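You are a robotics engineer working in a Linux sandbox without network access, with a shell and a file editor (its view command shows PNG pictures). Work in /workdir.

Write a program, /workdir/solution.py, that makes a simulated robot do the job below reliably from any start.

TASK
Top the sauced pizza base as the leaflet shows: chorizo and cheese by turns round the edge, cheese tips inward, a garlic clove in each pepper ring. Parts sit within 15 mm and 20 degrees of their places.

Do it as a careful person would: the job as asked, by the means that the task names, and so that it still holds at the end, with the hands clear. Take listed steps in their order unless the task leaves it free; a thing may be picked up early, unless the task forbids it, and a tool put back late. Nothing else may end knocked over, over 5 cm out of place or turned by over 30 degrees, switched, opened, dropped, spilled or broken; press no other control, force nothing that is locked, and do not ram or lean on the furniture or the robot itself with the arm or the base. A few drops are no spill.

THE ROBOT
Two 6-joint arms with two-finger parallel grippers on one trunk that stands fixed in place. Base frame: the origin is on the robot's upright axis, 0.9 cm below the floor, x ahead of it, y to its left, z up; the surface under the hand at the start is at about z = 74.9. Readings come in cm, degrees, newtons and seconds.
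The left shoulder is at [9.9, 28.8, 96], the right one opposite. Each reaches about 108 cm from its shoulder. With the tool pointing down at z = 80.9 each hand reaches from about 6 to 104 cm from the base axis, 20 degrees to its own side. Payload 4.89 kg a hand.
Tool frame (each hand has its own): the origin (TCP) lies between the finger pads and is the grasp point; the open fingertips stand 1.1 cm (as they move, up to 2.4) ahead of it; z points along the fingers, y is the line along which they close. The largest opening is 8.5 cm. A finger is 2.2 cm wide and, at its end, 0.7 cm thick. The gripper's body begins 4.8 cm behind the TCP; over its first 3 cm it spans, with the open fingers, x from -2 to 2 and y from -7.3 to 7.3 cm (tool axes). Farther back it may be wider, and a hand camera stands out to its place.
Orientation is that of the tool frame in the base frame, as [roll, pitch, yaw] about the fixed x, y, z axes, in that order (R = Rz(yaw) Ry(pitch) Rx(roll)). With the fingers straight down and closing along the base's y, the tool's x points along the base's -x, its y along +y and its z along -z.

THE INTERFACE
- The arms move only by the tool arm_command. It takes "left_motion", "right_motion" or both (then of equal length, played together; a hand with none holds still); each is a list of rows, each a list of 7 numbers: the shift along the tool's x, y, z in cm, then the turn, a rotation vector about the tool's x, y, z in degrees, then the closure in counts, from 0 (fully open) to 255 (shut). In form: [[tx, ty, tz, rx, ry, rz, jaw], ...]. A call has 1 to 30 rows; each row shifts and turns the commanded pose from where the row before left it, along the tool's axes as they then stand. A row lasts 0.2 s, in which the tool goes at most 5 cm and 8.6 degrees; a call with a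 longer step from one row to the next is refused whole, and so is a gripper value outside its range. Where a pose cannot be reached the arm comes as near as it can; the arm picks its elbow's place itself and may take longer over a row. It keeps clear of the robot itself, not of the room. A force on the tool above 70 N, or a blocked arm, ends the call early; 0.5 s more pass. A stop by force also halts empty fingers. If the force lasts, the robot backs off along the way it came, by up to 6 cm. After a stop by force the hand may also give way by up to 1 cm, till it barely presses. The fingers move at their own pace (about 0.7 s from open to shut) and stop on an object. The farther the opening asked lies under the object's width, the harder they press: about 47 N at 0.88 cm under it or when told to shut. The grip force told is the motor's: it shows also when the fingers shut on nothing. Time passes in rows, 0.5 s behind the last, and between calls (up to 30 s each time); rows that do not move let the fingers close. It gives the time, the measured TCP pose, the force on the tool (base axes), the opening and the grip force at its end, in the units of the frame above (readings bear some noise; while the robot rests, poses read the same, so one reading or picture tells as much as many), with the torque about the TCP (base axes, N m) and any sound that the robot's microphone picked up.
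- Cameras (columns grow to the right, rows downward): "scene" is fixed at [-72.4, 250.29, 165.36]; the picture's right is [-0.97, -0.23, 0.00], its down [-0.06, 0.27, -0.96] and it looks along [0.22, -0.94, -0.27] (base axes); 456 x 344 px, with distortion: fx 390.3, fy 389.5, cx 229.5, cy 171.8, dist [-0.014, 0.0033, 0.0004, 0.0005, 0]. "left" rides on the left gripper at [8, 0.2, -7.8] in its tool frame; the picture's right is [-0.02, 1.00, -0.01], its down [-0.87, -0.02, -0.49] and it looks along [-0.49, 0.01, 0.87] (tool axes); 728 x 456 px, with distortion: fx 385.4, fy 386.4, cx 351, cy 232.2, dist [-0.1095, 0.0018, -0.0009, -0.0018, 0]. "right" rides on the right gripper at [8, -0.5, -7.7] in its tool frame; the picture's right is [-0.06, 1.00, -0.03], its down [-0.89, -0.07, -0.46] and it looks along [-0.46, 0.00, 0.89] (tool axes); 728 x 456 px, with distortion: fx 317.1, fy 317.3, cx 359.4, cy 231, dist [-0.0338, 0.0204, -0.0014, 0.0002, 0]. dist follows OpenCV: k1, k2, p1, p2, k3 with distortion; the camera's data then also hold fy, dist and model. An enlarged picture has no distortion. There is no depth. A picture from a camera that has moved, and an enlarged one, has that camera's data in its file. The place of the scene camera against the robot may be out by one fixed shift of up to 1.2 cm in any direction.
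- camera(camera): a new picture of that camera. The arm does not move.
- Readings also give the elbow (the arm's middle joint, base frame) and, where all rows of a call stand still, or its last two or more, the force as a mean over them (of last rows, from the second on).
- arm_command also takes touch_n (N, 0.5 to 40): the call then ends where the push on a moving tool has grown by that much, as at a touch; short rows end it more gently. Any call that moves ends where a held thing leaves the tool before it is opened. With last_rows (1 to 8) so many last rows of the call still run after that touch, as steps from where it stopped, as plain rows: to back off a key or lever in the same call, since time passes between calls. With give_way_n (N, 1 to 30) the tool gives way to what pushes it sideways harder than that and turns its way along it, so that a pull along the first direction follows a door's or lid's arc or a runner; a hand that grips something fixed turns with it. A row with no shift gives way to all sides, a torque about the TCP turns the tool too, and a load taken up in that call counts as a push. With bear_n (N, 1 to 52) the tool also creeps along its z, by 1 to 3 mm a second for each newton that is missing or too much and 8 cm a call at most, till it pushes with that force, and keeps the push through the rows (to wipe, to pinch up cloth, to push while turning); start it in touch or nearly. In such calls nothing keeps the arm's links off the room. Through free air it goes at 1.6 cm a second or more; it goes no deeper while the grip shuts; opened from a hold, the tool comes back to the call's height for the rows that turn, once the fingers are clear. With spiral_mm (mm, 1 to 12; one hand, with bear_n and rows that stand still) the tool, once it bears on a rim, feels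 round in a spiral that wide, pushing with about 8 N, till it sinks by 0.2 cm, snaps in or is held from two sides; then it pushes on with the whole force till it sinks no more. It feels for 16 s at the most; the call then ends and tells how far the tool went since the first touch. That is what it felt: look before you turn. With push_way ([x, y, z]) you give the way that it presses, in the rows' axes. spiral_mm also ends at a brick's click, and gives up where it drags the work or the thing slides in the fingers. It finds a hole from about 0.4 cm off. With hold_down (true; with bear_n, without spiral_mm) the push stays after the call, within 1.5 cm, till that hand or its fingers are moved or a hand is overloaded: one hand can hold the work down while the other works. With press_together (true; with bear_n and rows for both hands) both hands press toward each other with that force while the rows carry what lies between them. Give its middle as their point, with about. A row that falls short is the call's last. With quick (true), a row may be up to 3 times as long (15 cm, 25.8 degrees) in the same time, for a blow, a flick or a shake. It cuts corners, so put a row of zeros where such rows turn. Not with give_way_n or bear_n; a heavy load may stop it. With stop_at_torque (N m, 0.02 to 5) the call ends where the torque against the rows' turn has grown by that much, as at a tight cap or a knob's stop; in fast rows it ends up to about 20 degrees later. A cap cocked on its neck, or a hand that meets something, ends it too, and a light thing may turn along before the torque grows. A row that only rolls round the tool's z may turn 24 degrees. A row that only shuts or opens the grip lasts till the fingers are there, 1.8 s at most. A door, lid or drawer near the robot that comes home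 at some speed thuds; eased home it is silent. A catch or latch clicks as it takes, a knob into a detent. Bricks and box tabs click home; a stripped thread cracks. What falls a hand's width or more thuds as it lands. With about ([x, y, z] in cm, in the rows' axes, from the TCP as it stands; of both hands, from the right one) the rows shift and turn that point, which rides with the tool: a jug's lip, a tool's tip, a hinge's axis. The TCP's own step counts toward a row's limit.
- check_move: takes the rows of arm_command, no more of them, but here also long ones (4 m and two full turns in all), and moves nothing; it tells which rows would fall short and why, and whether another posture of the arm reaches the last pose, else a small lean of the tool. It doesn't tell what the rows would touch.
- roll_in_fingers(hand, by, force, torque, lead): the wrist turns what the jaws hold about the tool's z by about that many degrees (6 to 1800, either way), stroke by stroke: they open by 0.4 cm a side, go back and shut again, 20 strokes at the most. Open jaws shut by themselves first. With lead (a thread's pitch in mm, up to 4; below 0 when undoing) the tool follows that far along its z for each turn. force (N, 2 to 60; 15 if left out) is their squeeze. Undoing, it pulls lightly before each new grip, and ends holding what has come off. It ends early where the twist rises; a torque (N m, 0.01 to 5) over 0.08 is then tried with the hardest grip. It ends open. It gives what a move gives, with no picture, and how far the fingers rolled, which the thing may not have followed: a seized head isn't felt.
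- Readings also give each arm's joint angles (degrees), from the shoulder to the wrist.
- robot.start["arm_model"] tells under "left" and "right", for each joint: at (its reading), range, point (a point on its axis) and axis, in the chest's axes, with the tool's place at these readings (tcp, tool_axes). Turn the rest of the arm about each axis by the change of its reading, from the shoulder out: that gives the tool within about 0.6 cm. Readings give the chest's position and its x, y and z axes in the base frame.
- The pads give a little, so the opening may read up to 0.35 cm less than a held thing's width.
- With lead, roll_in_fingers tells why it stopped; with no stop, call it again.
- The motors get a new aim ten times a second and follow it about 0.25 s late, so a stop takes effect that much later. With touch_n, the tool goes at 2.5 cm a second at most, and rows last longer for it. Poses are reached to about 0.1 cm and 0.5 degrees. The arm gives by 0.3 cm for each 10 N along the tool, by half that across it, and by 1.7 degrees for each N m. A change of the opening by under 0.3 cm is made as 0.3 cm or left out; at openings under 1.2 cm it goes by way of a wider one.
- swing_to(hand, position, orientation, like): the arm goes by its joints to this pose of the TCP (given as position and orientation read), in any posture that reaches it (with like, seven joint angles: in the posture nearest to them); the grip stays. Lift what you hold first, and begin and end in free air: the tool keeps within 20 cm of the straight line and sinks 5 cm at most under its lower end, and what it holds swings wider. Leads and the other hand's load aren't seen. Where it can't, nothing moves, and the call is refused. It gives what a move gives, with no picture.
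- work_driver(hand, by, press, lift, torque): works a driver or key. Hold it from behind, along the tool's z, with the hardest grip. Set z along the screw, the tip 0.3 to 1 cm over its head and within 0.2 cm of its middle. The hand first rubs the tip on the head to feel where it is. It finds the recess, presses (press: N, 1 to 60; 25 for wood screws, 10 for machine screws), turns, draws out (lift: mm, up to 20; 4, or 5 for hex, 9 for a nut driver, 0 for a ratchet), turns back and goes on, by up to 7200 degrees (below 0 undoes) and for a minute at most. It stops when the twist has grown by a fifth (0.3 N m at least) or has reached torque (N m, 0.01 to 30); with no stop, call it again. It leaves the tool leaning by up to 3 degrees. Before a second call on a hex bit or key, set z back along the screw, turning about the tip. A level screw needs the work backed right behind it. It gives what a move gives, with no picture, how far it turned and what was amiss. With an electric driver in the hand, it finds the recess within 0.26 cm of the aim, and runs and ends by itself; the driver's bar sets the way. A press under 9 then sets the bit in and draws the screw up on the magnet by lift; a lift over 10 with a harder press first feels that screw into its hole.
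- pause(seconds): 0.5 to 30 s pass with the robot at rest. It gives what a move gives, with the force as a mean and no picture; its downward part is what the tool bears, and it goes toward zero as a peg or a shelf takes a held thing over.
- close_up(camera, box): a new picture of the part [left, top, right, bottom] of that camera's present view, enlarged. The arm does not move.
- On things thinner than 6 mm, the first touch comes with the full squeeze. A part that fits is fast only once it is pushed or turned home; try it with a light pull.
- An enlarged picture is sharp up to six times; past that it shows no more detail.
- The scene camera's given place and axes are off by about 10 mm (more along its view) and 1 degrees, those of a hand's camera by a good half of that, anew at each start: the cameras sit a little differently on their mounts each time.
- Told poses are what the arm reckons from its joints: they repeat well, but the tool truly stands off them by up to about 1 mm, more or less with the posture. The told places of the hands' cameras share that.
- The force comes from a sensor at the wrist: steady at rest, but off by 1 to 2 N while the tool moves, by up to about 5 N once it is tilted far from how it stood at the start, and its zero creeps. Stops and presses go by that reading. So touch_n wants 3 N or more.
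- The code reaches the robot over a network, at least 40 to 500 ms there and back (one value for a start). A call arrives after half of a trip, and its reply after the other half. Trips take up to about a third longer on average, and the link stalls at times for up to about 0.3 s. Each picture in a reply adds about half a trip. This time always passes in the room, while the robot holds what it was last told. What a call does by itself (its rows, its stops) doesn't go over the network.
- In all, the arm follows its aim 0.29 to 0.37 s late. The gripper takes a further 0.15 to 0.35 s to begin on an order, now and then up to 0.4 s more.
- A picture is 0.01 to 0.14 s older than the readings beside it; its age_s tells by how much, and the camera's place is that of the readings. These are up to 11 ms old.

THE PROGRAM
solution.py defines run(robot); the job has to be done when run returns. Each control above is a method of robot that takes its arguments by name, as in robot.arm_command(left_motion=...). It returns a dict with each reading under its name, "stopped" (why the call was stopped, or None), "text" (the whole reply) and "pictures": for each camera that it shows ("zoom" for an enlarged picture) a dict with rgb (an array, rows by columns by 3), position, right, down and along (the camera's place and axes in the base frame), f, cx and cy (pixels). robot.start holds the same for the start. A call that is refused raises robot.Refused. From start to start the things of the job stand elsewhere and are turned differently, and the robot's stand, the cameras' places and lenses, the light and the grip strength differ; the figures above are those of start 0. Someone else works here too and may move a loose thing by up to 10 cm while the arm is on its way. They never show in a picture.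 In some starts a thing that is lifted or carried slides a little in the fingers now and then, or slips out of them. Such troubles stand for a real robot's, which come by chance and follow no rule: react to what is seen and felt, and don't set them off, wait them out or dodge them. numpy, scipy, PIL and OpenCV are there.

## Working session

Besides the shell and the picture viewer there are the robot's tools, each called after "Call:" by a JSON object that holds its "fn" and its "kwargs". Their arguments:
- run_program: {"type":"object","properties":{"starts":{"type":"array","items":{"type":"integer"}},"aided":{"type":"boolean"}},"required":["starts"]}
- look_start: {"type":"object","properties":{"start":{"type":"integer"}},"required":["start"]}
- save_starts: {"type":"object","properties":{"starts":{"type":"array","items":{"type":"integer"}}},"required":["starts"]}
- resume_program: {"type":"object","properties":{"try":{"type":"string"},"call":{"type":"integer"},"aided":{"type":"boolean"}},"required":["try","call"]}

Start 0 reads:
clock: 0.0
left_position: [64.73, 45.1, 101.5]
left_orientation: [180.0, 0.0, 179.9]
left_force: [0.0, 0.0, 0.0]
left_wrist_torque: [0.0, 0.0, 0.0]
left_finger_gap: 8.51
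left_grasp_force: 0.0
left_joint angles: [-16.2, 13.4, 0.0, 93.9, 107.3, 90.0, -16.3]
left_elbow: [15.61, 44.11, 137.32]
right_position: [65.13, -18.68, 100.42]
right_orientation: [-180.0, -0.1, 179.9]
right_force: [0.0, 0.0, 0.0]
right_wrist_torque: [0.0, 0.0, 0.0]
right_finger_gap: 8.51
right_grasp_force: 0.0
right_joint angles: [9.3, 20.1, 0.0, 86.6, 106.7, 89.9, 9.4]
right_elbow: [20.3, -38.89, 135.9]
chest position: [0.01, 0.02, 95.98]
chest axes: [[1.0, -0.0004, 0.0], [0.0004, 1.0, 0.0], [0.0, 0.0, 1.0]]
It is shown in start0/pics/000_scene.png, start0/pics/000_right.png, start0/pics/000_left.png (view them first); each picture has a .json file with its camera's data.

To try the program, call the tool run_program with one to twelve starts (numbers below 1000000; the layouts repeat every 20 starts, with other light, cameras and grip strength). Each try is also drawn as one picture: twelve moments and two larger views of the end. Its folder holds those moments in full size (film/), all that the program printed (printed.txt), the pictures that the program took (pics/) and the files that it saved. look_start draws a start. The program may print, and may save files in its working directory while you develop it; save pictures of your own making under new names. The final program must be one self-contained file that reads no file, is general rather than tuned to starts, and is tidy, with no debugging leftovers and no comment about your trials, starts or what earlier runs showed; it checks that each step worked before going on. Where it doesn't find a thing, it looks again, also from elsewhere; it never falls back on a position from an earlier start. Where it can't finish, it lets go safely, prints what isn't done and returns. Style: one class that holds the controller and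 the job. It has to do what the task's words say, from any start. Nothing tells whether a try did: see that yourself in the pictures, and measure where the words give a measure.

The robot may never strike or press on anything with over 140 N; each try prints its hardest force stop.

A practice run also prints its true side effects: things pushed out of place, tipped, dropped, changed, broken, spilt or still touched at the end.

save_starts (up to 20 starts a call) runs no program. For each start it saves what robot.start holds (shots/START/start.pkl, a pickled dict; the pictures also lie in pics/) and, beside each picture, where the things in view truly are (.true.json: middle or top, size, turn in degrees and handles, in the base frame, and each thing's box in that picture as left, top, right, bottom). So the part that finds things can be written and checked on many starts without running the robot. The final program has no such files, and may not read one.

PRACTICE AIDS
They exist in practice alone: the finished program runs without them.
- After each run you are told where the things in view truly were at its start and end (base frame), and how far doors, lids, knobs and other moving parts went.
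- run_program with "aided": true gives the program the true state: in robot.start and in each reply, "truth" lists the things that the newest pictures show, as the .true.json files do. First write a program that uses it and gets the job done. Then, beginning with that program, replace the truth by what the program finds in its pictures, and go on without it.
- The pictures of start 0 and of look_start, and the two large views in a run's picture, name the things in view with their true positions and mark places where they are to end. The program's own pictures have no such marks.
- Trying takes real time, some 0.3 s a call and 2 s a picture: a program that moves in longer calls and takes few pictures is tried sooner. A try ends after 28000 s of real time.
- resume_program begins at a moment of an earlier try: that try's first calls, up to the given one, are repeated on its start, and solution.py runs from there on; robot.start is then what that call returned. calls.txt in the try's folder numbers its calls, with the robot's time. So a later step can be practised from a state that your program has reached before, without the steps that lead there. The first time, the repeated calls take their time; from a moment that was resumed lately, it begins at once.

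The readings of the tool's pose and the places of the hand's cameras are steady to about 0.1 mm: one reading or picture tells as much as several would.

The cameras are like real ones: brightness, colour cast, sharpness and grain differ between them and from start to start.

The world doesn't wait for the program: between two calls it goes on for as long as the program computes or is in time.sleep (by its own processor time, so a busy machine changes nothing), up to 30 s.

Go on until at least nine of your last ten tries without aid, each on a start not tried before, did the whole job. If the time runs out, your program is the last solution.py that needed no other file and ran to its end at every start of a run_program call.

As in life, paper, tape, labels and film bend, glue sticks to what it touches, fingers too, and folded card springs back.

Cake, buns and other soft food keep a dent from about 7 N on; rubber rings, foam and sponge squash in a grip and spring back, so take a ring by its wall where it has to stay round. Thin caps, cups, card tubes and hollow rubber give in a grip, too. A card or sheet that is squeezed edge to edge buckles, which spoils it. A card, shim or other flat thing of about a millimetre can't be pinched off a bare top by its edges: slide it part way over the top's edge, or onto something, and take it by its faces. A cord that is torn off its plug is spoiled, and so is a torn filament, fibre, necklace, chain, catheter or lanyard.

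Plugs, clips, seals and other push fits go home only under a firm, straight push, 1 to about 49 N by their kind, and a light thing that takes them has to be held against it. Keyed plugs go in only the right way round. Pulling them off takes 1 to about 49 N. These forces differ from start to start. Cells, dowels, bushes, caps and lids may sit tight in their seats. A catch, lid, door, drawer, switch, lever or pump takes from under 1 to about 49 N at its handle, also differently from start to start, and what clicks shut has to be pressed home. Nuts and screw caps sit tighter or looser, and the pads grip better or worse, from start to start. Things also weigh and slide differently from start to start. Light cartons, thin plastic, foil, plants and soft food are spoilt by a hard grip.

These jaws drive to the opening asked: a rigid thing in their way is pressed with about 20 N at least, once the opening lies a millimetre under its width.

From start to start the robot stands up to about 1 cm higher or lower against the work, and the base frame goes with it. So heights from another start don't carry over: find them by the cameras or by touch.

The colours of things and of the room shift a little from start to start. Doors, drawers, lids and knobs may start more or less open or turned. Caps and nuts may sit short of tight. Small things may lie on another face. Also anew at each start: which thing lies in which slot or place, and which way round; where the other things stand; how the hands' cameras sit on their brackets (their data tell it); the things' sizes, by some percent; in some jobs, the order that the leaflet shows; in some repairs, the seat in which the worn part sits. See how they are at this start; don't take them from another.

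```bash
cd /workdir; ls -laR . | head -50; cat start0/pics/*.json; nproc; free -g; python3 -V; pip list 2>/dev/null
```

```text
.:
total 16
drwxr-xr-x  4 agent agent 4096 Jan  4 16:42 .
drwxr-xr-x 22 root  root  4096 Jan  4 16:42 ..
drwxr-xr-x  2 agent agent 4096 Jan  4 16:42 pics
drwxr-xr-x  3 agent agent 4096 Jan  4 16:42 start0

./pics:
total 8
drwxr-xr-x 2 agent agent 4096 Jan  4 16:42 .
drwxr-xr-x 4 agent agent 4096 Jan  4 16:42 ..

./start0:
total 12
drwxr-xr-x 3 agent agent 4096 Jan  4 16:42 .
drwxr-xr-x 4 agent agent 4096 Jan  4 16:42 ..
drwxr-xr-x 2 agent agent 4096 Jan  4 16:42 pics

./start0/pics:
total 1172
drwxr-xr-x 2 agent agent   4096 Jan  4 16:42 .
drwxr-xr-x 3 agent agent   4096 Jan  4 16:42 ..
-rw-r--r-- 1 agent agent    273 Jan  1  1970 000_left.json
-rw-r--r-- 1 agent agent 477503 Jan  1  1970 000_left.png
-rw-r--r-- 1 agent agent    277 Jan  1  1970 000_right.json
-rw-r--r-- 1 agent agent 454690 Jan  1  1970 000_right.png
-rw-r--r-- 1 agent agent    273 Jan  1  1970 000_scene.json
-rw-r--r-- 1 agent agent 238603 Jan  1  1970 000_scene.png
{"position": [56.88, 45.27, 109.4], "right": [0.0178, 0.9997, 0.0159], "down": [0.869, -0.0232, 0.4943], "along": [0.4945, 0.005, -0.8692], "f": 385.4, "cx": 351.0, "cy": 232.2, "fy": 386.4, "dist": [-0.1095, 0.0018, -0.0009, -0.0018, 0], "model": "radial", "age_s": 0.032}{"position": [57.26, -19.24, 108.12], "right": [0.0645, 0.9973, 0.0326], "down": [0.8879, -0.0722, 0.4544], "along": [0.4555, -0.0004, -0.8902], "f": 317.1, "cx": 359.4, "cy": 231.0, "fy": 317.3, "dist": [-0.0338, 0.0204, -0.0014, 0.0002, 0], "model": "radial", "age_s": 0.031}{"position": [-72.4, 250.29, 165.36], "right": [-0.973, -0.2309, 0.0], "down": [-0.0635, 0.2675, -0.9615], "along": [0.222, -0.9355, -0.2749], "f": 390.3, "cx": 229.5, "cy":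 171.8, "fy": 389.5, "dist": [-0.014, 0.0033, 0.0004, 0.0005, 0], "model": "radial", "age_s": 0.024}2
               total        used        free      shared  buff/cache   available
Mem:               3           0           3           0           0           3
Swap:              0           0           0
Python 3.13.15
```

View /workdir/start0/pics/000_scene.png

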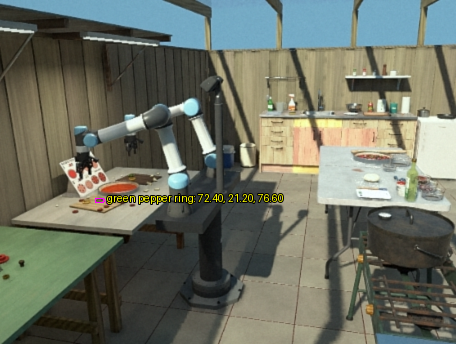

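View /workdir/start0/pics/000_right.png

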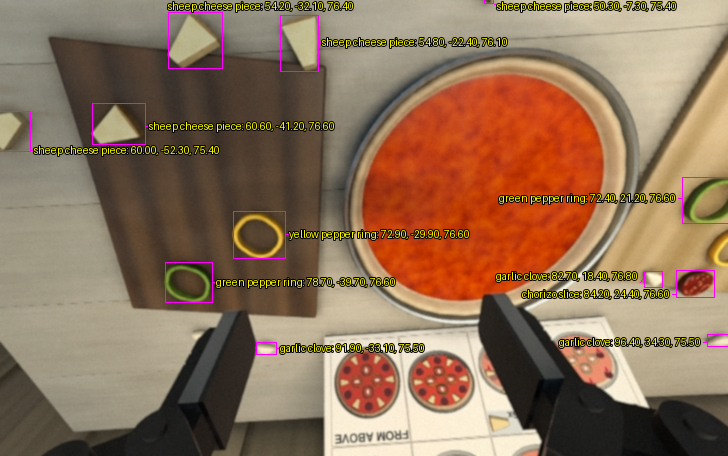

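View /workdir/start0/pics/000_left.png

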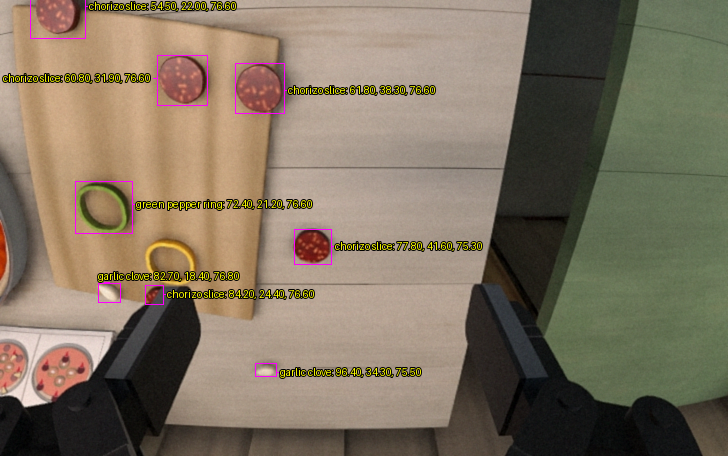

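Call:
{"fn": "save_starts", "kwargs": {"starts": [0,1,2,3,4,5,6,7,8,9,10,11,12,13,14,15,16,17,18,19]}}

```text
shots/0: start.pkl, pics/000_scene.true.json, pics/000_right.true.json, pics/000_left.true.json
shots/1: start.pkl, pics/000_scene.true.json, pics/000_right.true.json, pics/000_left.true.json
shots/2: start.pkl, pics/000_scene.true.json, pics/000_right.true.json, pics/000_left.true.json
shots/3: start.pkl, pics/000_scene.true.json, pics/000_right.true.json, pics/000_left.true.json
shots/4: start.pkl, pics/000_scene.true.json, pics/000_right.true.json, pics/000_left.true.json
shots/5: start.pkl, pics/000_scene.true.json, pics/000_right.true.json, pics/000_left.true.json
shots/6: start.pkl, pics/000_scene.true.json, pics/000_right.true.json, pics/000_left.true.json
shots/7: start.pkl, pics/000_scene.true.json, pics/000_right.true.json, pics/000_left.true.json
shots/8: start.pkl, pics/000_scene.true.json, pics/000_right.true.json, pics/000_left.true.json
shots/9: start.pkl, pics/000_scene.true.json, pics/000_right.true.json, pics/000_left.true.json
shots/10: start.pkl, pics/000_scene.true.json, pics/000_right.true.json, pics/000_left.true.json
shots/11: start.pkl, pics/000_scene.true.json, pics/000_right.true.json, pics/000_left.true.json
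shots/12: start.pkl, pics/000_scene.true.json, pics/000_right.true.json, pics/000_left.true.json
shots/13: start.pkl, pics/000_scene.true.json, pics/000_right.true.json, pics/000_left.true.json
shots/14: start.pkl, pics/000_scene.true.json, pics/000_right.true.json, pics/000_left.true.json
shots/15: start.pkl, pics/000_scene.true.json, pics/000_right.true.json, pics/000_left.true.json
shots/16: start.pkl, pics/000_scene.true.json, pics/000_right.true.json, pics/000_left.true.json
shots/17: start.pkl, pics/000_scene.true.json, pics/000_right.true.json, pics/000_left.true.json
shots/18: start.pkl, pics/000_scene.true.json, pics/000_right.true.json, pics/000_left.true.json
shots/19: start.pkl, pics/000_scene.true.json, pics/000_right.true.json, pics/000_left.true.json
```

Call:
{"fn": "look_start", "kwargs": {"start": 1}}

```text
clock: 0.0
left_position: [62.51, 24.79, 107.39]
left_orientation: [-180.0, 0.1, 180.0]
left_force: [0.0, 0.0, 0.0]
left_wrist_torque: [0.0, 0.0, 0.0]
left_finger_gap: 8.52
left_grasp_force: 0.0
left_joint angles: [3.8, 11.9, 0.0, 87.0, 98.9, 90.0, 3.8]
left_elbow: [14.68, 40.68, 137.6]
right_position: [40.12, -59.87, 101.01]
right_orientation: [-180.0, 0.0, 179.9]
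right_force: [0.0, 0.0, 0.0]
right_wrist_torque: [0.0, 0.0, 0.0]
right_finger_gap: 8.52
right_grasp_force: 0.0
right_joint angles: [-48.0, -15.4, 0.0, 122.8, 107.4, 90.0, -47.9]
right_elbow: [-0.99, -33.2, 136.99]
chest position: [0.0, -0.01, 96.0]
chest axes: [[1.0, -0.0003, 0.0], [0.0003, 1.0, 0.0], [0.0, 0.0, 1.0]]
pictures: runs/002_start1/pics/000_scene.png, runs/002_start1/pics/000_right.png, runs/002_start1/pics/000_left.png
```

```bash
cd /workdir; ls -R shots/0 runs; for c in scene left right; do echo; cat shots/0/pics/000_$c.true.json; done; python3 -c "
import pickle
d=pickle.load(open('shots/0/start.pkl','rb'))
for k,v in d.items():
    if k!='pictures': print(k,repr(v))
print({k:(v if k!='rgb' else v.shape) for k,v in d['pictures']['left'].items()})
import cv2,scipy,numpy,PIL
print(cv2.__version__,scipy.__version__,numpy.__version__,PIL.__version__)
"; python3 -c "import torch"; python3 -c "import sklearn"; python3 -c "import matplotlib"; which gcc g++ cc
```

```text
runs:
002_start1

runs/002_start1:
pics

runs/002_start1/pics:
000_left.json
000_left.png
000_right.json
000_right.png
000_scene.json
000_scene.png

shots/0:
pics
start.pkl

shots/0/pics:
000_left.json
000_left.png
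000_left.true.json
000_right.json
000_right.png
000_right.true.json
000_scene.json
000_scene.png
000_scene.true.json

{"time_s": 0.0, "things": [{"name": "chorizo slice", "centre": [61.8, 38.3, 76.6], "size": [3.8, 3.8, 0.8], "yaw": 92.0, "tilt": 0, "foot_top_z": [76.1, 77.0]}, {"name": "sheep cheese piece", "centre": [54.8, -22.4, 76.1], "size": [4.0, 3.2, 0.9], "yaw": -170.0, "tilt": 23, "foot_top_z": [74.9, 77.3]}, {"name": "chorizo slice", "centre": [60.8, 31.9, 76.6], "size": [3.8, 3.8, 0.8], "yaw": -177.0, "tilt": 0, "foot_top_z": [76.1, 77.0]}, {"name": "sheep cheese piece", "centre": [50.3, -7.3, 75.4], "size": [4.0, 3.2, 0.9], "yaw": 69.0, "tilt": 0, "foot_top_z": [74.9, 75.8]}, {"name": "sheep cheese piece", "centre": [54.2, -32.1, 76.4], "size": [4.0, 3.2, 0.9], "yaw": 130.0, "tilt": 26, "foot_top_z": [74.9, 77.9]}, {"name": "chorizo slice", "centre": [77.8, 41.6, 75.3], "size": [3.8, 3.8, 0.8], "yaw": -120.0, "tilt": 0, "foot_top_z": [74.9, 75.7]}, {"name": "sheep cheese piece", "centre": [60.0, -52.3, 75.4], "size": [4.0, 3.2, 0.9], "yaw": -68.0, "tilt": 0, "foot_top_z": [74.9, 75.8]}, {"name": "chorizo slice", "centre": [54.5, 22.0, 76.6], "size": [3.8, 3.8, 0.8], "yaw": -142.0, "tilt": 0, "foot_top_z": [76.1, 77.0]}, {"name": "sheep cheese piece", "centre": [60.6, -41.2, 76.6], "size": [4.0, 3.2, 0.9], "yaw": 111.0, "tilt": 0, "foot_top_z": [76.1, 77.1]}, {"name": "chorizo slice", "centre": [84.2, 24.4, 76.6], "size": [3.8, 3.8, 0.8], "yaw": 157.0, "tilt": 0, "foot_top_z": [76.1, 77.0]}, {"name": "green pepper ring", "centre": [78.7, -39.7, 76.6], "size": [5.5, 5.2, 0.9], "yaw": -115.0, "tilt": 0, "foot_top_z": [76.1, 77.1]}, {"name": "garlic clove", "centre": [96.4, 34.3, 75.5], "size": [2.6, 1.5, 1.2], "yaw": -80.0, "tilt": 0, "foot_top_z": [74.9, 76.1]},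 {"name": "yellow pepper ring", "centre": [72.9, -29.9, 76.6], "size": [5.5, 5.2, 0.9], "yaw": 134.0, "tilt": 0, "foot_top_z": [76.1, 77.1]}, {"name": "garlic clove", "centre": [91.9, -33.1, 75.5], "size": [2.6, 1.5, 1.2], "yaw": 74.0, "tilt": 0, "foot_top_z": [74.9, 76.1]}, {"name": "green pepper ring", "centre": [72.4, 21.2, 76.6], "size": [5.5, 5.2, 0.9], "yaw": 85.0, "tilt": 0, "foot_top_z": [76.1, 77.1], "box": [95, 198, 103, 202]}, {"name": "garlic clove", "centre": [82.7, 18.4, 76.8], "size": [2.6, 1.5, 1.2], "yaw": -141.0, "tilt": 0, "foot_top_z": [76.1, 77.4]}]}
{"time_s": 0.0, "things": [{"name": "chorizo slice", "centre": [61.8, 38.3, 76.6], "size": [3.8, 3.8, 0.8], "yaw": 92.0, "tilt": 0, "foot_top_z": [76.1, 77.0], "box": [235, 63, 284, 113]}, {"name": "sheep cheese piece", "centre": [54.8, -22.4, 76.1], "size": [4.0, 3.2, 0.9], "yaw": -170.0, "tilt": 23, "foot_top_z": [74.9, 77.3]}, {"name": "chorizo slice", "centre": [60.8, 31.9, 76.6], "size": [3.8, 3.8, 0.8], "yaw": -177.0, "tilt": 0, "foot_top_z": [76.1, 77.0], "box": [157, 55, 207, 105]}, {"name": "sheep cheese piece", "centre": [50.3, -7.3, 75.4], "size": [4.0, 3.2, 0.9], "yaw": 69.0, "tilt": 0, "foot_top_z": [74.9, 75.8]}, {"name": "sheep cheese piece", "centre": [54.2, -32.1, 76.4], "size": [4.0, 3.2, 0.9], "yaw": 130.0, "tilt": 26, "foot_top_z": [74.9, 77.9]}, {"name": "chorizo slice", "centre": [77.8, 41.6, 75.3], "size": [3.8, 3.8, 0.8], "yaw": -120.0, "tilt": 0, "foot_top_z": [74.9, 75.7], "box": [294, 229, 331, 264]}, {"name": "sheep cheese piece", "centre": [60.0, -52.3, 75.4], "size": [4.0, 3.2, 0.9], "yaw": -68.0, "tilt": 0, "foot_top_z": [74.9, 75.8]}, {"name": "chorizo slice", "centre": [54.5, 22.0, 76.6], "size": [3.8, 3.8, 0.8], "yaw": -142.0, "tilt": 0, "foot_top_z": [76.1, 77.0], "box":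 [30, -20, 85, 38]}, {"name": "sheep cheese piece", "centre": [60.6, -41.2, 76.6], "size": [4.0, 3.2, 0.9], "yaw": 111.0, "tilt": 0, "foot_top_z": [76.1, 77.1]}, {"name": "chorizo slice", "centre": [84.2, 24.4, 76.6], "size": [3.8, 3.8, 0.8], "yaw": 157.0, "tilt": 0, "foot_top_z": [76.1, 77.0], "box": [145, 285, 163, 304]}, {"name": "green pepper ring", "centre": [78.7, -39.7, 76.6], "size": [5.5, 5.2, 0.9], "yaw": -115.0, "tilt": 0, "foot_top_z": [76.1, 77.1]}, {"name": "garlic clove", "centre": [96.4, 34.3, 75.5], "size": [2.6, 1.5, 1.2], "yaw": -80.0, "tilt": 0, "foot_top_z": [74.9, 76.1], "box": [255, 363, 276, 376]}, {"name": "yellow pepper ring", "centre": [72.9, -29.9, 76.6], "size": [5.5, 5.2, 0.9], "yaw": 134.0, "tilt": 0, "foot_top_z": [76.1, 77.1]}, {"name": "garlic clove", "centre": [91.9, -33.1, 75.5], "size": [2.6, 1.5, 1.2], "yaw": 74.0, "tilt": 0, "foot_top_z": [74.9, 76.1]}, {"name": "green pepper ring", "centre": [72.4, 21.2, 76.6], "size": [5.5, 5.2, 0.9], "yaw": 85.0, "tilt": 0, "foot_top_z": [76.1, 77.1], "box": [75, 181, 132, 233]}, {"name": "garlic clove", "centre": [82.7, 18.4, 76.8], "size": [2.6, 1.5, 1.2], "yaw": -141.0, "tilt": 0, "foot_top_z": [76.1, 77.4], "box": [98, 283, 120, 302]}]}
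{"time_s": 0.0, "things": [{"name": "chorizo slice", "centre": [61.8, 38.3, 76.6], "size": [3.8, 3.8, 0.8], "yaw": 92.0, "tilt": 0, "foot_top_z": [76.1, 77.0]}, {"name": "sheep cheese piece", "centre": [54.8, -22.4, 76.1], "size": [4.0, 3.2, 0.9], "yaw": -170.0, "tilt": 23, "foot_top_z": [74.9, 77.3], "box": [280, 15, 318, 71]}, {"name": "chorizo slice", "centre": [60.8, 31.9, 76.6], "size": [3.8, 3.8, 0.8], "yaw": -177.0, "tilt": 0, "foot_top_z": [76.1, 77.0]}, {"name": "sheep cheese piece", "centre": [50.3, -7.3, 75.4], "size": [4.0, 3.2, 0.9], "yaw": 69.0, "tilt": 0, "foot_top_z": [74.9, 75.8], "box": [484, -1, 493, 3]}, {"name": "sheep cheese piece", "centre": [54.2, -32.1, 76.4], "size": [4.0, 3.2, 0.9], "yaw": 130.0, "tilt": 26, "foot_top_z": [74.9, 77.9], "box": [168, 12, 222, 68]}, {"name": "chorizo slice", "centre": [77.8, 41.6, 75.3], "size": [3.8, 3.8, 0.8], "yaw": -120.0, "tilt": 0, "foot_top_z": [74.9, 75.7]}, {"name": "sheep cheese piece", "centre": [60.0, -52.3, 75.4], "size": [4.0, 3.2, 0.9], "yaw": -68.0, "tilt": 0, "foot_top_z": [74.9, 75.8], "box": [-15, 111, 30, 151]}, {"name": "chorizo slice", "centre": [54.5, 22.0, 76.6], "size": [3.8, 3.8, 0.8], "yaw": -142.0, "tilt": 0, "foot_top_z": [76.1, 77.0]}, {"name": "sheep cheese piece", "centre": [60.6, -41.2, 76.6], "size": [4.0, 3.2, 0.9], "yaw": 111.0, "tilt": 0, "foot_top_z": [76.1, 77.1], "box": [92, 103, 145, 144]}, {"name": "chorizo slice", "centre": [84.2, 24.4, 76.6], "size": [3.8, 3.8, 0.8], "yaw": 157.0, "tilt": 0, "foot_top_z": [76.1, 77.0], "box": [676, 270, 714, 297]}, {"name": "green pepper ring", "centre": [78.7, -39.7, 76.6], "size": [5.5, 5.2, 0.9], "yaw": -115.0, "tilt": 0, "foot_top_z": [76.1, 77.1], "box": [165, 262, 212, 302]}, {"name": "garlic clove", "centre": [96.4, 34.3, 75.5], "size":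 [2.6, 1.5, 1.2], "yaw": -80.0, "tilt": 0, "foot_top_z": [74.9, 76.1], "box": [707, 334, 731, 346]}, {"name": "yellow pepper ring", "centre": [72.9, -29.9, 76.6], "size": [5.5, 5.2, 0.9], "yaw": 134.0, "tilt": 0, "foot_top_z": [76.1, 77.1], "box": [233, 211, 285, 258]}, {"name": "garlic clove", "centre": [91.9, -33.1, 75.5], "size": [2.6, 1.5, 1.2], "yaw": 74.0, "tilt": 0, "foot_top_z": [74.9, 76.1], "box": [256, 342, 276, 354]}, {"name": "green pepper ring", "centre": [72.4, 21.2, 76.6], "size": [5.5, 5.2, 0.9], "yaw": 85.0, "tilt": 0, "foot_top_z": [76.1, 77.1], "box": [682, 177, 733, 223]}, {"name": "garlic clove", "centre": [82.7, 18.4, 76.8], "size": [2.6, 1.5, 1.2], "yaw": -141.0, "tilt": 0, "foot_top_z": [76.1, 77.4], "box": [644, 271, 662, 287]}]}stopped None
text 'clock: 0.0\nleft_position: [64.73, 45.1, 101.5]\nleft_orientation: [180.0, 0.0, 179.9]\nleft_force: [0.0, 0.0, 0.0]\nleft_wrist_torque: [0.0, 0.0, 0.0]\nleft_finger_gap: 8.51\nleft_grasp_force: 0.0\nleft_joint angles: [-16.2, 13.4, 0.0, 93.9, 107.3, 90.0, -16.3]\nleft_elbow: [15.61, 44.11, 137.32]\nright_position: [65.13, -18.68, 100.42]\nright_orientation: [-180.0, -0.1, 179.9]\nright_force: [0.0, 0.0, 0.0]\nright_wrist_torque: [0.0, 0.0, 0.0]\nright_finger_gap: 8.51\nright_grasp_force: 0.0\nright_joint angles: [9.3, 20.1, 0.0, 86.6, 106.7, 89.9, 9.4]\nright_elbow: [20.3, -38.89, 135.9]\nchest position: [0.01, 0.02, 95.98]\nchest axes: [[1.0, -0.0004, 0.0], [0.0004, 1.0, 0.0], [0.0, 0.0, 1.0]]'
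clock 0.0
left_position [64.73, 45.1, 101.5]
left_orientation [180.0, 0.0, 179.9]
left_force [0.0, 0.0, 0.0]
left_wrist_torque [0.0, 0.0, 0.0]
left_finger_gap 8.51
left_grasp_force 0.0
left_joint angles [-16.2, 13.4, 0.0, 93.9, 107.3, 90.0, -16.3]
left_elbow [15.61, 44.11, 137.32]
right_position [65.13, -18.68, 100.42]
right_orientation [-180.0, -0.1, 179.9]
right_force [0.0, 0.0, 0.0]
right_wrist_torque [0.0, 0.0, 0.0]
right_finger_gap 8.51
right_grasp_force 0.0
right_joint angles [9.3, 20.1, 0.0, 86.6, 106.7, 89.9, 9.4]
right_elbow [20.3, -38.89, 135.9]
chest position [0.01, 0.02, 95.98]
chest axes [[1.0, -0.0004, 0.0], [0.0004, 1.0, 0.0], [0.0, 0.0, 1.0]]
arm_model {'left': {'at': [-16.23, 13.36, 0.0, 93.92, 107.28, 89.99, -16.26], 'range': [[-170.0, 170.0], [-95.0, 112.0], [0.0, 0.0], [2.0, 164.0], [-66.0, 273.0], [-170.0, 170.0], [-175.0, 175.0]], 'point': [[6.0, 42.0, 0.0], [9.86, 28.75, 0.0], [9.86, 28.75, 0.0], [15.63, 44.07, 41.35], [51.56, 54.54, 29.71], [55.11, 42.34, 29.71], [64.72, 45.14, 19.71]], 'axis': [[0.0, 0.0, -1.0], [-0.2795, 0.9601, 0.0], [0.0, 0.0, 0.0], [-0.2795, 0.9601, 0.0], [0.2795, -0.9601, 0.0], [0.9601, 0.2795, 0.0], [0.0, 0.0002, 1.0]], 'slides': [False, False, False, False, False, False, False], 'tcp': [64.72, 45.13, 5.5], 'tool_axes': [[-1.0, 0.0005, 0.0], [0.0005, 1.0, -0.0002], [0.0, -0.0002, -1.0]]}, 'right': {'at': [9.34, 20.12, 0.0, 86.61, 106.67, 89.94, 9.41], 'range': [[-170.0, 170.0], [-95.0, 112.0], [0.0, 0.0], [2.0, 164.0], [-66.0, 273.0], [-170.0, 170.0], [-175.0, 175.0]], 'point': [[6.0, -42.0, 0.0], [3.76, -28.38, 0.0], [3.76, -28.38, 0.0], [20.31, -38.94, 39.91], [57.35, -32.85, 28.63], [55.29, -20.32, 28.63], [65.15, -18.68, 18.62]], 'axis': [[0.0, 0.0, 1.0], [-0.1622, 0.9868, 0.0], [0.0, 0.0, 0.0], [-0.1622, 0.9868, 0.0],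 [0.1622, -0.9868, 0.0], [-0.9868, -0.1622, 0.001], [-0.0012, 0.0009, -1.0]], 'slides': [False, False, False, False, False, False, False], 'tcp': [65.13, -18.67, 4.41], 'tool_axes': [[-1.0, 0.0012, 0.0012], [0.0012, 1.0, 0.0009], [-0.0012, 0.0009, -1.0]]}}
{'position': array([ 56.88,  45.27, 109.4 ]), 'right': array([0.0178, 0.9997, 0.0159]), 'down': array([ 0.869 , -0.0232,  0.4943]), 'along': array([ 0.4945,  0.005 , -0.8692]), 'f': 385.4, 'cx': 351.0, 'cy': 232.2, 'fy': 386.4, 'dist': array([-0.1095,  0.0018, -0.0009, -0.0018,  0.    ]), 'model': 'radial', 'age_s': 0.032, 'rgb': (456, 728, 3)}
4.12.0 1.16.1 2.3.5 12.3.0Traceback (most recent call last):
  File "<string>", line 1, in <module>
    import torch
ModuleNotFoundError: No module named 'torch'
Traceback (most recent call last):
  File "<string>", line 1, in <module>
    import sklearn
ModuleNotFoundError: No module named 'sklearn'
Traceback (most recent call last):
  File "<string>", line 1, in <module>
    import matplotlib
ModuleNotFoundError: No module named 'matplotlib'
which: no gcc in (/usr/local/sbin:/usr/local/bin:/usr/sbin:/usr/bin:/sbin:/bin)
which: no g++ in (/usr/local/sbin:/usr/local/bin:/usr/sbin:/usr/bin:/sbin:/bin)
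which: no cc in (/usr/local/sbin:/usr/local/bin:/usr/sbin:/usr/bin:/sbin:/bin)
```

View /workdir/runs/002_start1/pics/000_left.png

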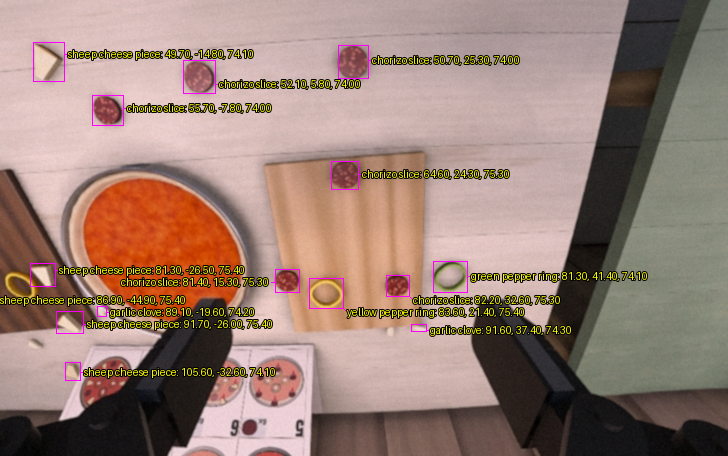

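View /workdir/runs/002_start1/pics/000_scene.png

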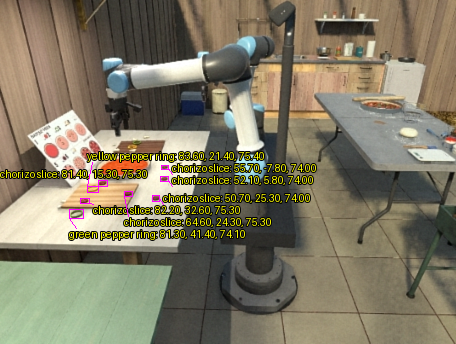

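```bash
cd /workdir; mkdir -p dev; cat > dev/m.py <<'E'
import json,pickle,cv2,numpy as np,collections
for s in range(20):
    t=json.load(open(f'shots/{s}/pics/000_left.true.json'))['things']
    d=pickle.load(open(f'shots/{s}/start.pkl','rb'))
    print(s,dict(collections.Counter(x['name'] for x in t)),d['left_position'],d['right_position'],d['pictures']['left']['f'],d['pictures']['right']['f'],d['pictures']['left']['rgb'].shape)
    c=np.array([x['centre'] for x in t]); print('    ',c.min(0),c.max(0),{x['name']:x['size'] for x in t},[(x['name'],x['tilt']) for x in t if x['tilt']>3])
for k in range(5):
    rows=[]
    for s in range(4*k,4*k+4):
        d=pickle.load(open(f'shots/{s}/start.pkl','rb'))
        rows.append(np.hstack([cv2.resize(d['pictures'][c]['rgb'],(w,400)) for c,w in (('right',640),('left',640),('scene',530))]))
    cv2.imwrite(f'dev/mont{k}.png',np.vstack(rows)[...,::-1])
E
python3 dev/m.py
```

```text
0 {'chorizo slice': 5, 'sheep cheese piece': 5, 'green pepper ring': 2, 'garlic clove': 3, 'yellow pepper ring': 1} [64.73, 45.1, 101.5] [65.13, -18.68, 100.42] 385.4 317.1 (456, 728, 3)
     [ 50.3 -52.3  75.3] [96.4 41.6 76.8] {'chorizo slice': [3.8, 3.8, 0.8], 'sheep cheese piece': [4.0, 3.2, 0.9], 'green pepper ring': [5.5, 5.2, 0.9], 'garlic clove': [2.6, 1.5, 1.2], 'yellow pepper ring': [5.5, 5.2, 0.9]} [('sheep cheese piece', 23), ('sheep cheese piece', 26)]
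1 {'chorizo slice': 6, 'sheep cheese piece': 6, 'green pepper ring': 1, 'garlic clove': 2, 'yellow pepper ring': 1} [62.51, 24.79, 107.39] [40.12, -59.87, 101.01] 294.2 308.8 (456, 728, 3)
     [ 49.7 -54.1  74. ] [105.6  41.4  75.4] {'chorizo slice': [3.7, 3.7, 0.8], 'sheep cheese piece': [3.9, 3.1, 0.9], 'green pepper ring': [5.3, 5.1, 0.9], 'garlic clove': [2.6, 1.5, 1.2], 'yellow pepper ring': [5.3, 5.1, 0.9]} [('garlic clove', 83)]
2 {'chorizo slice': 6, 'sheep cheese piece': 5, 'yellow pepper ring': 2, 'garlic clove': 2, 'green pepper ring': 1} [66.29, 33.24, 100.44] [54.49, -13.22, 100.21] 314.8 279.0 (456, 728, 3)
     [ 40.8 -55.5  73.8] [91.9 36.2 75. ] {'chorizo slice': [3.7, 3.7, 0.8], 'sheep cheese piece': [3.8, 3.1, 0.9], 'yellow pepper ring': [5.3, 5.0, 0.9], 'garlic clove': [2.5, 1.5, 1.2], 'green pepper ring': [5.3, 5.0, 0.9]} []
3 {'chorizo slice': 5, 'sheep cheese piece': 6, 'green pepper ring': 2, 'garlic clove': 2, 'yellow pepper ring': 1} [56.43, 40.01, 100.72] [61.67, -20.07, 108.3] 336.0 353.6 (456, 728, 3)
     [ 46.2 -55.9  74.1] [81.9 35.2 75.4] {'chorizo slice': [3.7, 3.7, 0.8], 'sheep cheese piece': [3.8, 3.0, 0.9], 'green pepper ring': [5.3, 5.0, 0.9], 'garlic clove': [2.5, 1.5, 1.2], 'yellow pepper ring': [5.3, 5.0, 0.9]} []
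4 {'chorizo slice': 6, 'sheep cheese piece': 6, 'green pepper ring': 1, 'garlic clove': 2, 'yellow pepper ring': 1} [40.44, 44.0, 107.08] [46.62, 8.79, 107.0] 278.9 338.1 (456, 728, 3)
     [ 36.7 -32.2  74.6] [94.2 53.5 75.9] {'chorizo slice': [3.6, 3.6, 0.8], 'sheep cheese piece': [3.8, 3.0, 0.9], 'green pepper ring': [5.2, 4.9, 0.9], 'garlic clove': [2.5, 1.4, 1.2], 'yellow pepper ring': [5.2, 4.9, 0.9]} []
5 {'chorizo slice': 6, 'sheep cheese piece': 6, 'green pepper ring': 1, 'garlic clove': 2, 'yellow pepper ring': 1} [51.45, 34.77, 107.22] [60.37, -18.71, 102.83] 336.6 289.1 (456, 728, 3)
     [ 47.8 -49.7  73.8] [94.1 48.3 75.1] {'chorizo slice': [3.8, 3.8, 0.8], 'sheep cheese piece': [4.0, 3.2, 1.0], 'green pepper ring': [5.5, 5.2, 1.0], 'garlic clove': [2.7, 1.5, 1.2], 'yellow pepper ring': [5.5, 5.2, 1.0]} [('chorizo slice', 30)]
6 {'chorizo slice': 5, 'sheep cheese piece': 6, 'yellow pepper ring': 2, 'green pepper ring': 2, 'sauced pizza base': 1} [51.98, 51.92, 102.85] [55.28, -9.34, 108.89] 336.1 347.8 (456, 728, 3)
     [ 47.  -52.4  74.6] [107.5  45.6  75.8] {'chorizo slice': [3.7, 3.7, 0.8], 'sheep cheese piece': [3.9, 3.1, 0.9], 'yellow pepper ring': [5.3, 5.1, 0.9], 'green pepper ring': [5.3, 5.1, 0.9], 'sauced pizza base': [29.9, 29.9, 3.3]} []
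7 {'chorizo slice': 5, 'sheep cheese piece': 6, 'yellow pepper ring': 2, 'garlic clove': 2, 'green pepper ring': 1} [70.06, 37.3, 98.68] [59.33, -26.03, 98.18] 283.3 256.4 (456, 728, 3)
     [ 42.4 -48.1  74.1] [88.4 45.6 75.5] {'chorizo slice': [3.6, 3.6, 0.8], 'sheep cheese piece': [3.8, 3.0, 0.9], 'yellow pepper ring': [5.2, 5.0, 0.9], 'garlic clove': [2.5, 1.4, 1.2], 'green pepper ring': [5.2, 5.0, 0.9]} [('sheep cheese piece', 37), ('green pepper ring', 14)]
8 {'chorizo slice': 6, 'sheep cheese piece': 6, 'yellow pepper ring': 1, 'garlic clove': 2, 'green pepper ring': 1} [51.61, 21.86, 100.13] [65.13, -26.45, 101.61] 300.6 322.2 (456, 728, 3)
     [ 43.1 -41.4  74.8] [104.4  48.8  76.1] {'chorizo slice': [3.6, 3.6, 0.8], 'sheep cheese piece': [3.8, 3.0, 0.9], 'yellow pepper ring': [5.2, 4.9, 0.9], 'garlic clove': [2.5, 1.4, 1.2], 'green pepper ring': [5.2, 4.9, 0.9]} []
9 {'chorizo slice': 6, 'sheep cheese piece': 6, 'yellow pepper ring': 2, 'garlic clove': 1, 'green pepper ring': 1} [57.08, 34.31, 100.07] [54.46, -13.29, 100.59] 321.7 320.2 (456, 728, 3)
     [ 49.5 -50.8  73.8] [106.7  47.3  75.3] {'chorizo slice': [3.8, 3.8, 0.9], 'sheep cheese piece': [4.0, 3.2, 1.0], 'yellow pepper ring': [5.5, 5.3, 1.0], 'garlic clove': [2.7, 1.5, 1.2], 'green pepper ring': [5.5, 5.3, 1.0]} []
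10 {'chorizo slice': 6, 'sheep cheese piece': 6, 'yellow pepper ring': 1, 'garlic clove': 2, 'green pepper ring': 1} [54.07, 14.97, 101.63] [65.56, -29.11, 106.55] 323.7 329.8 (456, 728, 3)
     [ 48.7 -52.   75.2] [101.1  36.8  76.4] {'chorizo slice': [3.8, 3.8, 0.8], 'sheep cheese piece': [4.0, 3.1, 0.9], 'yellow pepper ring': [5.5, 5.2, 0.9], 'garlic clove': [2.6, 1.5, 1.2], 'green pepper ring': [5.5, 5.2, 0.9]} [('sheep cheese piece', 38)]
11 {'chorizo slice': 6, 'sheep cheese piece': 6, 'green pepper ring': 2, 'yellow pepper ring': 1, 'garlic clove': 1} [58.56, 41.58, 106.48] [55.61, -6.87, 102.6] 321.2 306.9 (456, 728, 3)
     [ 42.6 -49.9  73.7] [89.  41.5 75.2] {'chorizo slice': [3.6, 3.6, 0.8], 'sheep cheese piece': [3.8, 3.0, 0.9], 'green pepper ring': [5.2, 5.0, 0.9], 'yellow pepper ring': [5.2, 5.0, 0.9], 'garlic clove': [2.5, 1.4, 1.2]} [('chorizo slice', 21)]
12 {'chorizo slice': 6, 'sheep cheese piece': 6, 'green pepper ring': 2, 'garlic clove': 2} [54.34, 58.1, 108.13] [56.07, -1.45, 99.81] 316.8 313.1 (456, 728, 3)
     [ 43.9 -35.6  74.8] [93.  42.1 76.3] {'chorizo slice': [3.7, 3.7, 0.8], 'sheep cheese piece': [3.9, 3.1, 0.9], 'green pepper ring': [5.4, 5.1, 0.9], 'garlic clove': [2.6, 1.5, 1.2]} [('chorizo slice', 23)]
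13 {'chorizo slice': 6, 'sheep cheese piece': 5, 'green pepper ring': 2, 'garlic clove': 3} [57.93, 45.39, 101.51] [55.98, -2.47, 97.83] 326.9 300.2 (456, 728, 3)
     [ 43.9 -38.9  74.3] [100.7  53.2  75.6] {'chorizo slice': [3.4, 3.4, 0.8], 'sheep cheese piece': [3.6, 2.8, 0.9], 'green pepper ring': [4.9, 4.7, 0.9], 'garlic clove': [2.4, 1.4, 1.1]} []
14 {'sheep cheese piece': 6, 'chorizo slice': 5, 'yellow pepper ring': 2, 'garlic clove': 2, 'green pepper ring': 1} [63.01, 31.65, 103.59] [67.0, -30.02, 107.37] 323.2 340.0 (456, 728, 3)
     [ 47.6 -51.9  74.9] [95.3 36.9 76.3] {'sheep cheese piece': [3.6, 2.9, 0.9], 'chorizo slice': [3.4, 3.4, 0.8], 'yellow pepper ring': [4.9, 4.7, 0.9], 'garlic clove': [2.4, 1.4, 1.1], 'green pepper ring': [4.9, 4.7, 0.9]} [('sheep cheese piece', 27)]
15 {'chorizo slice': 6, 'sheep cheese piece': 6, 'green pepper ring': 1, 'garlic clove': 2, 'yellow pepper ring': 1} [54.04, 40.28, 98.64] [65.32, -20.22, 101.75] 280.4 267.2 (456, 728, 3)
     [ 53.8 -48.5  73.9] [106.9  42.4  75.4] {'chorizo slice': [3.7, 3.7, 0.8], 'sheep cheese piece': [3.9, 3.1, 0.9], 'green pepper ring': [5.3, 5.1, 0.9], 'garlic clove': [2.6, 1.5, 1.2], 'yellow pepper ring': [5.3, 5.1, 0.9]} []
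16 {'chorizo slice': 6, 'sheep cheese piece': 6, 'green pepper ring': 1, 'garlic clove': 2, 'yellow pepper ring': 1} [50.98, 36.8, 101.49] [55.48, -8.0, 103.8] 325.4 371.0 (456, 728, 3)
     [ 47.  -37.3  74. ] [104.4  46.5  75.3] {'chorizo slice': [3.4, 3.4, 0.7], 'sheep cheese piece': [3.5, 2.8, 0.8], 'green pepper ring': [4.9, 4.6, 0.8], 'garlic clove': [2.3, 1.3, 1.1], 'yellow pepper ring': [4.9, 4.6, 0.8]} []
17 {'chorizo slice': 6, 'sheep cheese piece': 6, 'green pepper ring': 1, 'garlic clove': 2, 'yellow pepper ring': 1} [50.57, 41.02, 102.92] [54.7, -12.29, 108.2] 327.4 328.3 (456, 728, 3)
     [ 46.3 -44.4  75.3] [102.1  52.9  76.5] {'chorizo slice': [3.3, 3.3, 0.7], 'sheep cheese piece': [3.5, 2.8, 0.8], 'green pepper ring': [4.8, 4.6, 0.8], 'garlic clove': [2.3, 1.3, 1.1], 'yellow pepper ring': [4.8, 4.6, 0.8]} []
18 {'chorizo slice': 6, 'sheep cheese piece': 6, 'green pepper ring': 1, 'garlic clove': 2, 'yellow pepper ring': 1} [54.96, 51.75, 99.9] [55.78, -5.83, 103.19] 343.9 258.5 (456, 728, 3)
     [ 35.3 -45.3  73.8] [88.6 44.9 75.2] {'chorizo slice': [3.8, 3.8, 0.8], 'sheep cheese piece': [4.0, 3.2, 0.9], 'green pepper ring': [5.5, 5.2, 0.9], 'garlic clove': [2.6, 1.5, 1.2], 'yellow pepper ring': [5.5, 5.2, 0.9]} [('sheep cheese piece', 48), ('green pepper ring', 25)]
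19 {'chorizo slice': 6, 'sheep cheese piece': 6, 'yellow pepper ring': 1, 'garlic clove': 2, 'green pepper ring': 1} [49.63, 36.71, 108.02] [55.37, -8.78, 103.72] 325.5 338.3 (456, 728, 3)
     [ 56.1 -45.6  75.1] [104.2  50.6  76.3] {'chorizo slice': [3.4, 3.4, 0.7], 'sheep cheese piece': [3.5, 2.8, 0.8], 'yellow pepper ring': [4.9, 4.6, 0.8], 'garlic clove': [2.3, 1.3, 1.1], 'green pepper ring': [4.9, 4.6, 0.8]} []
```

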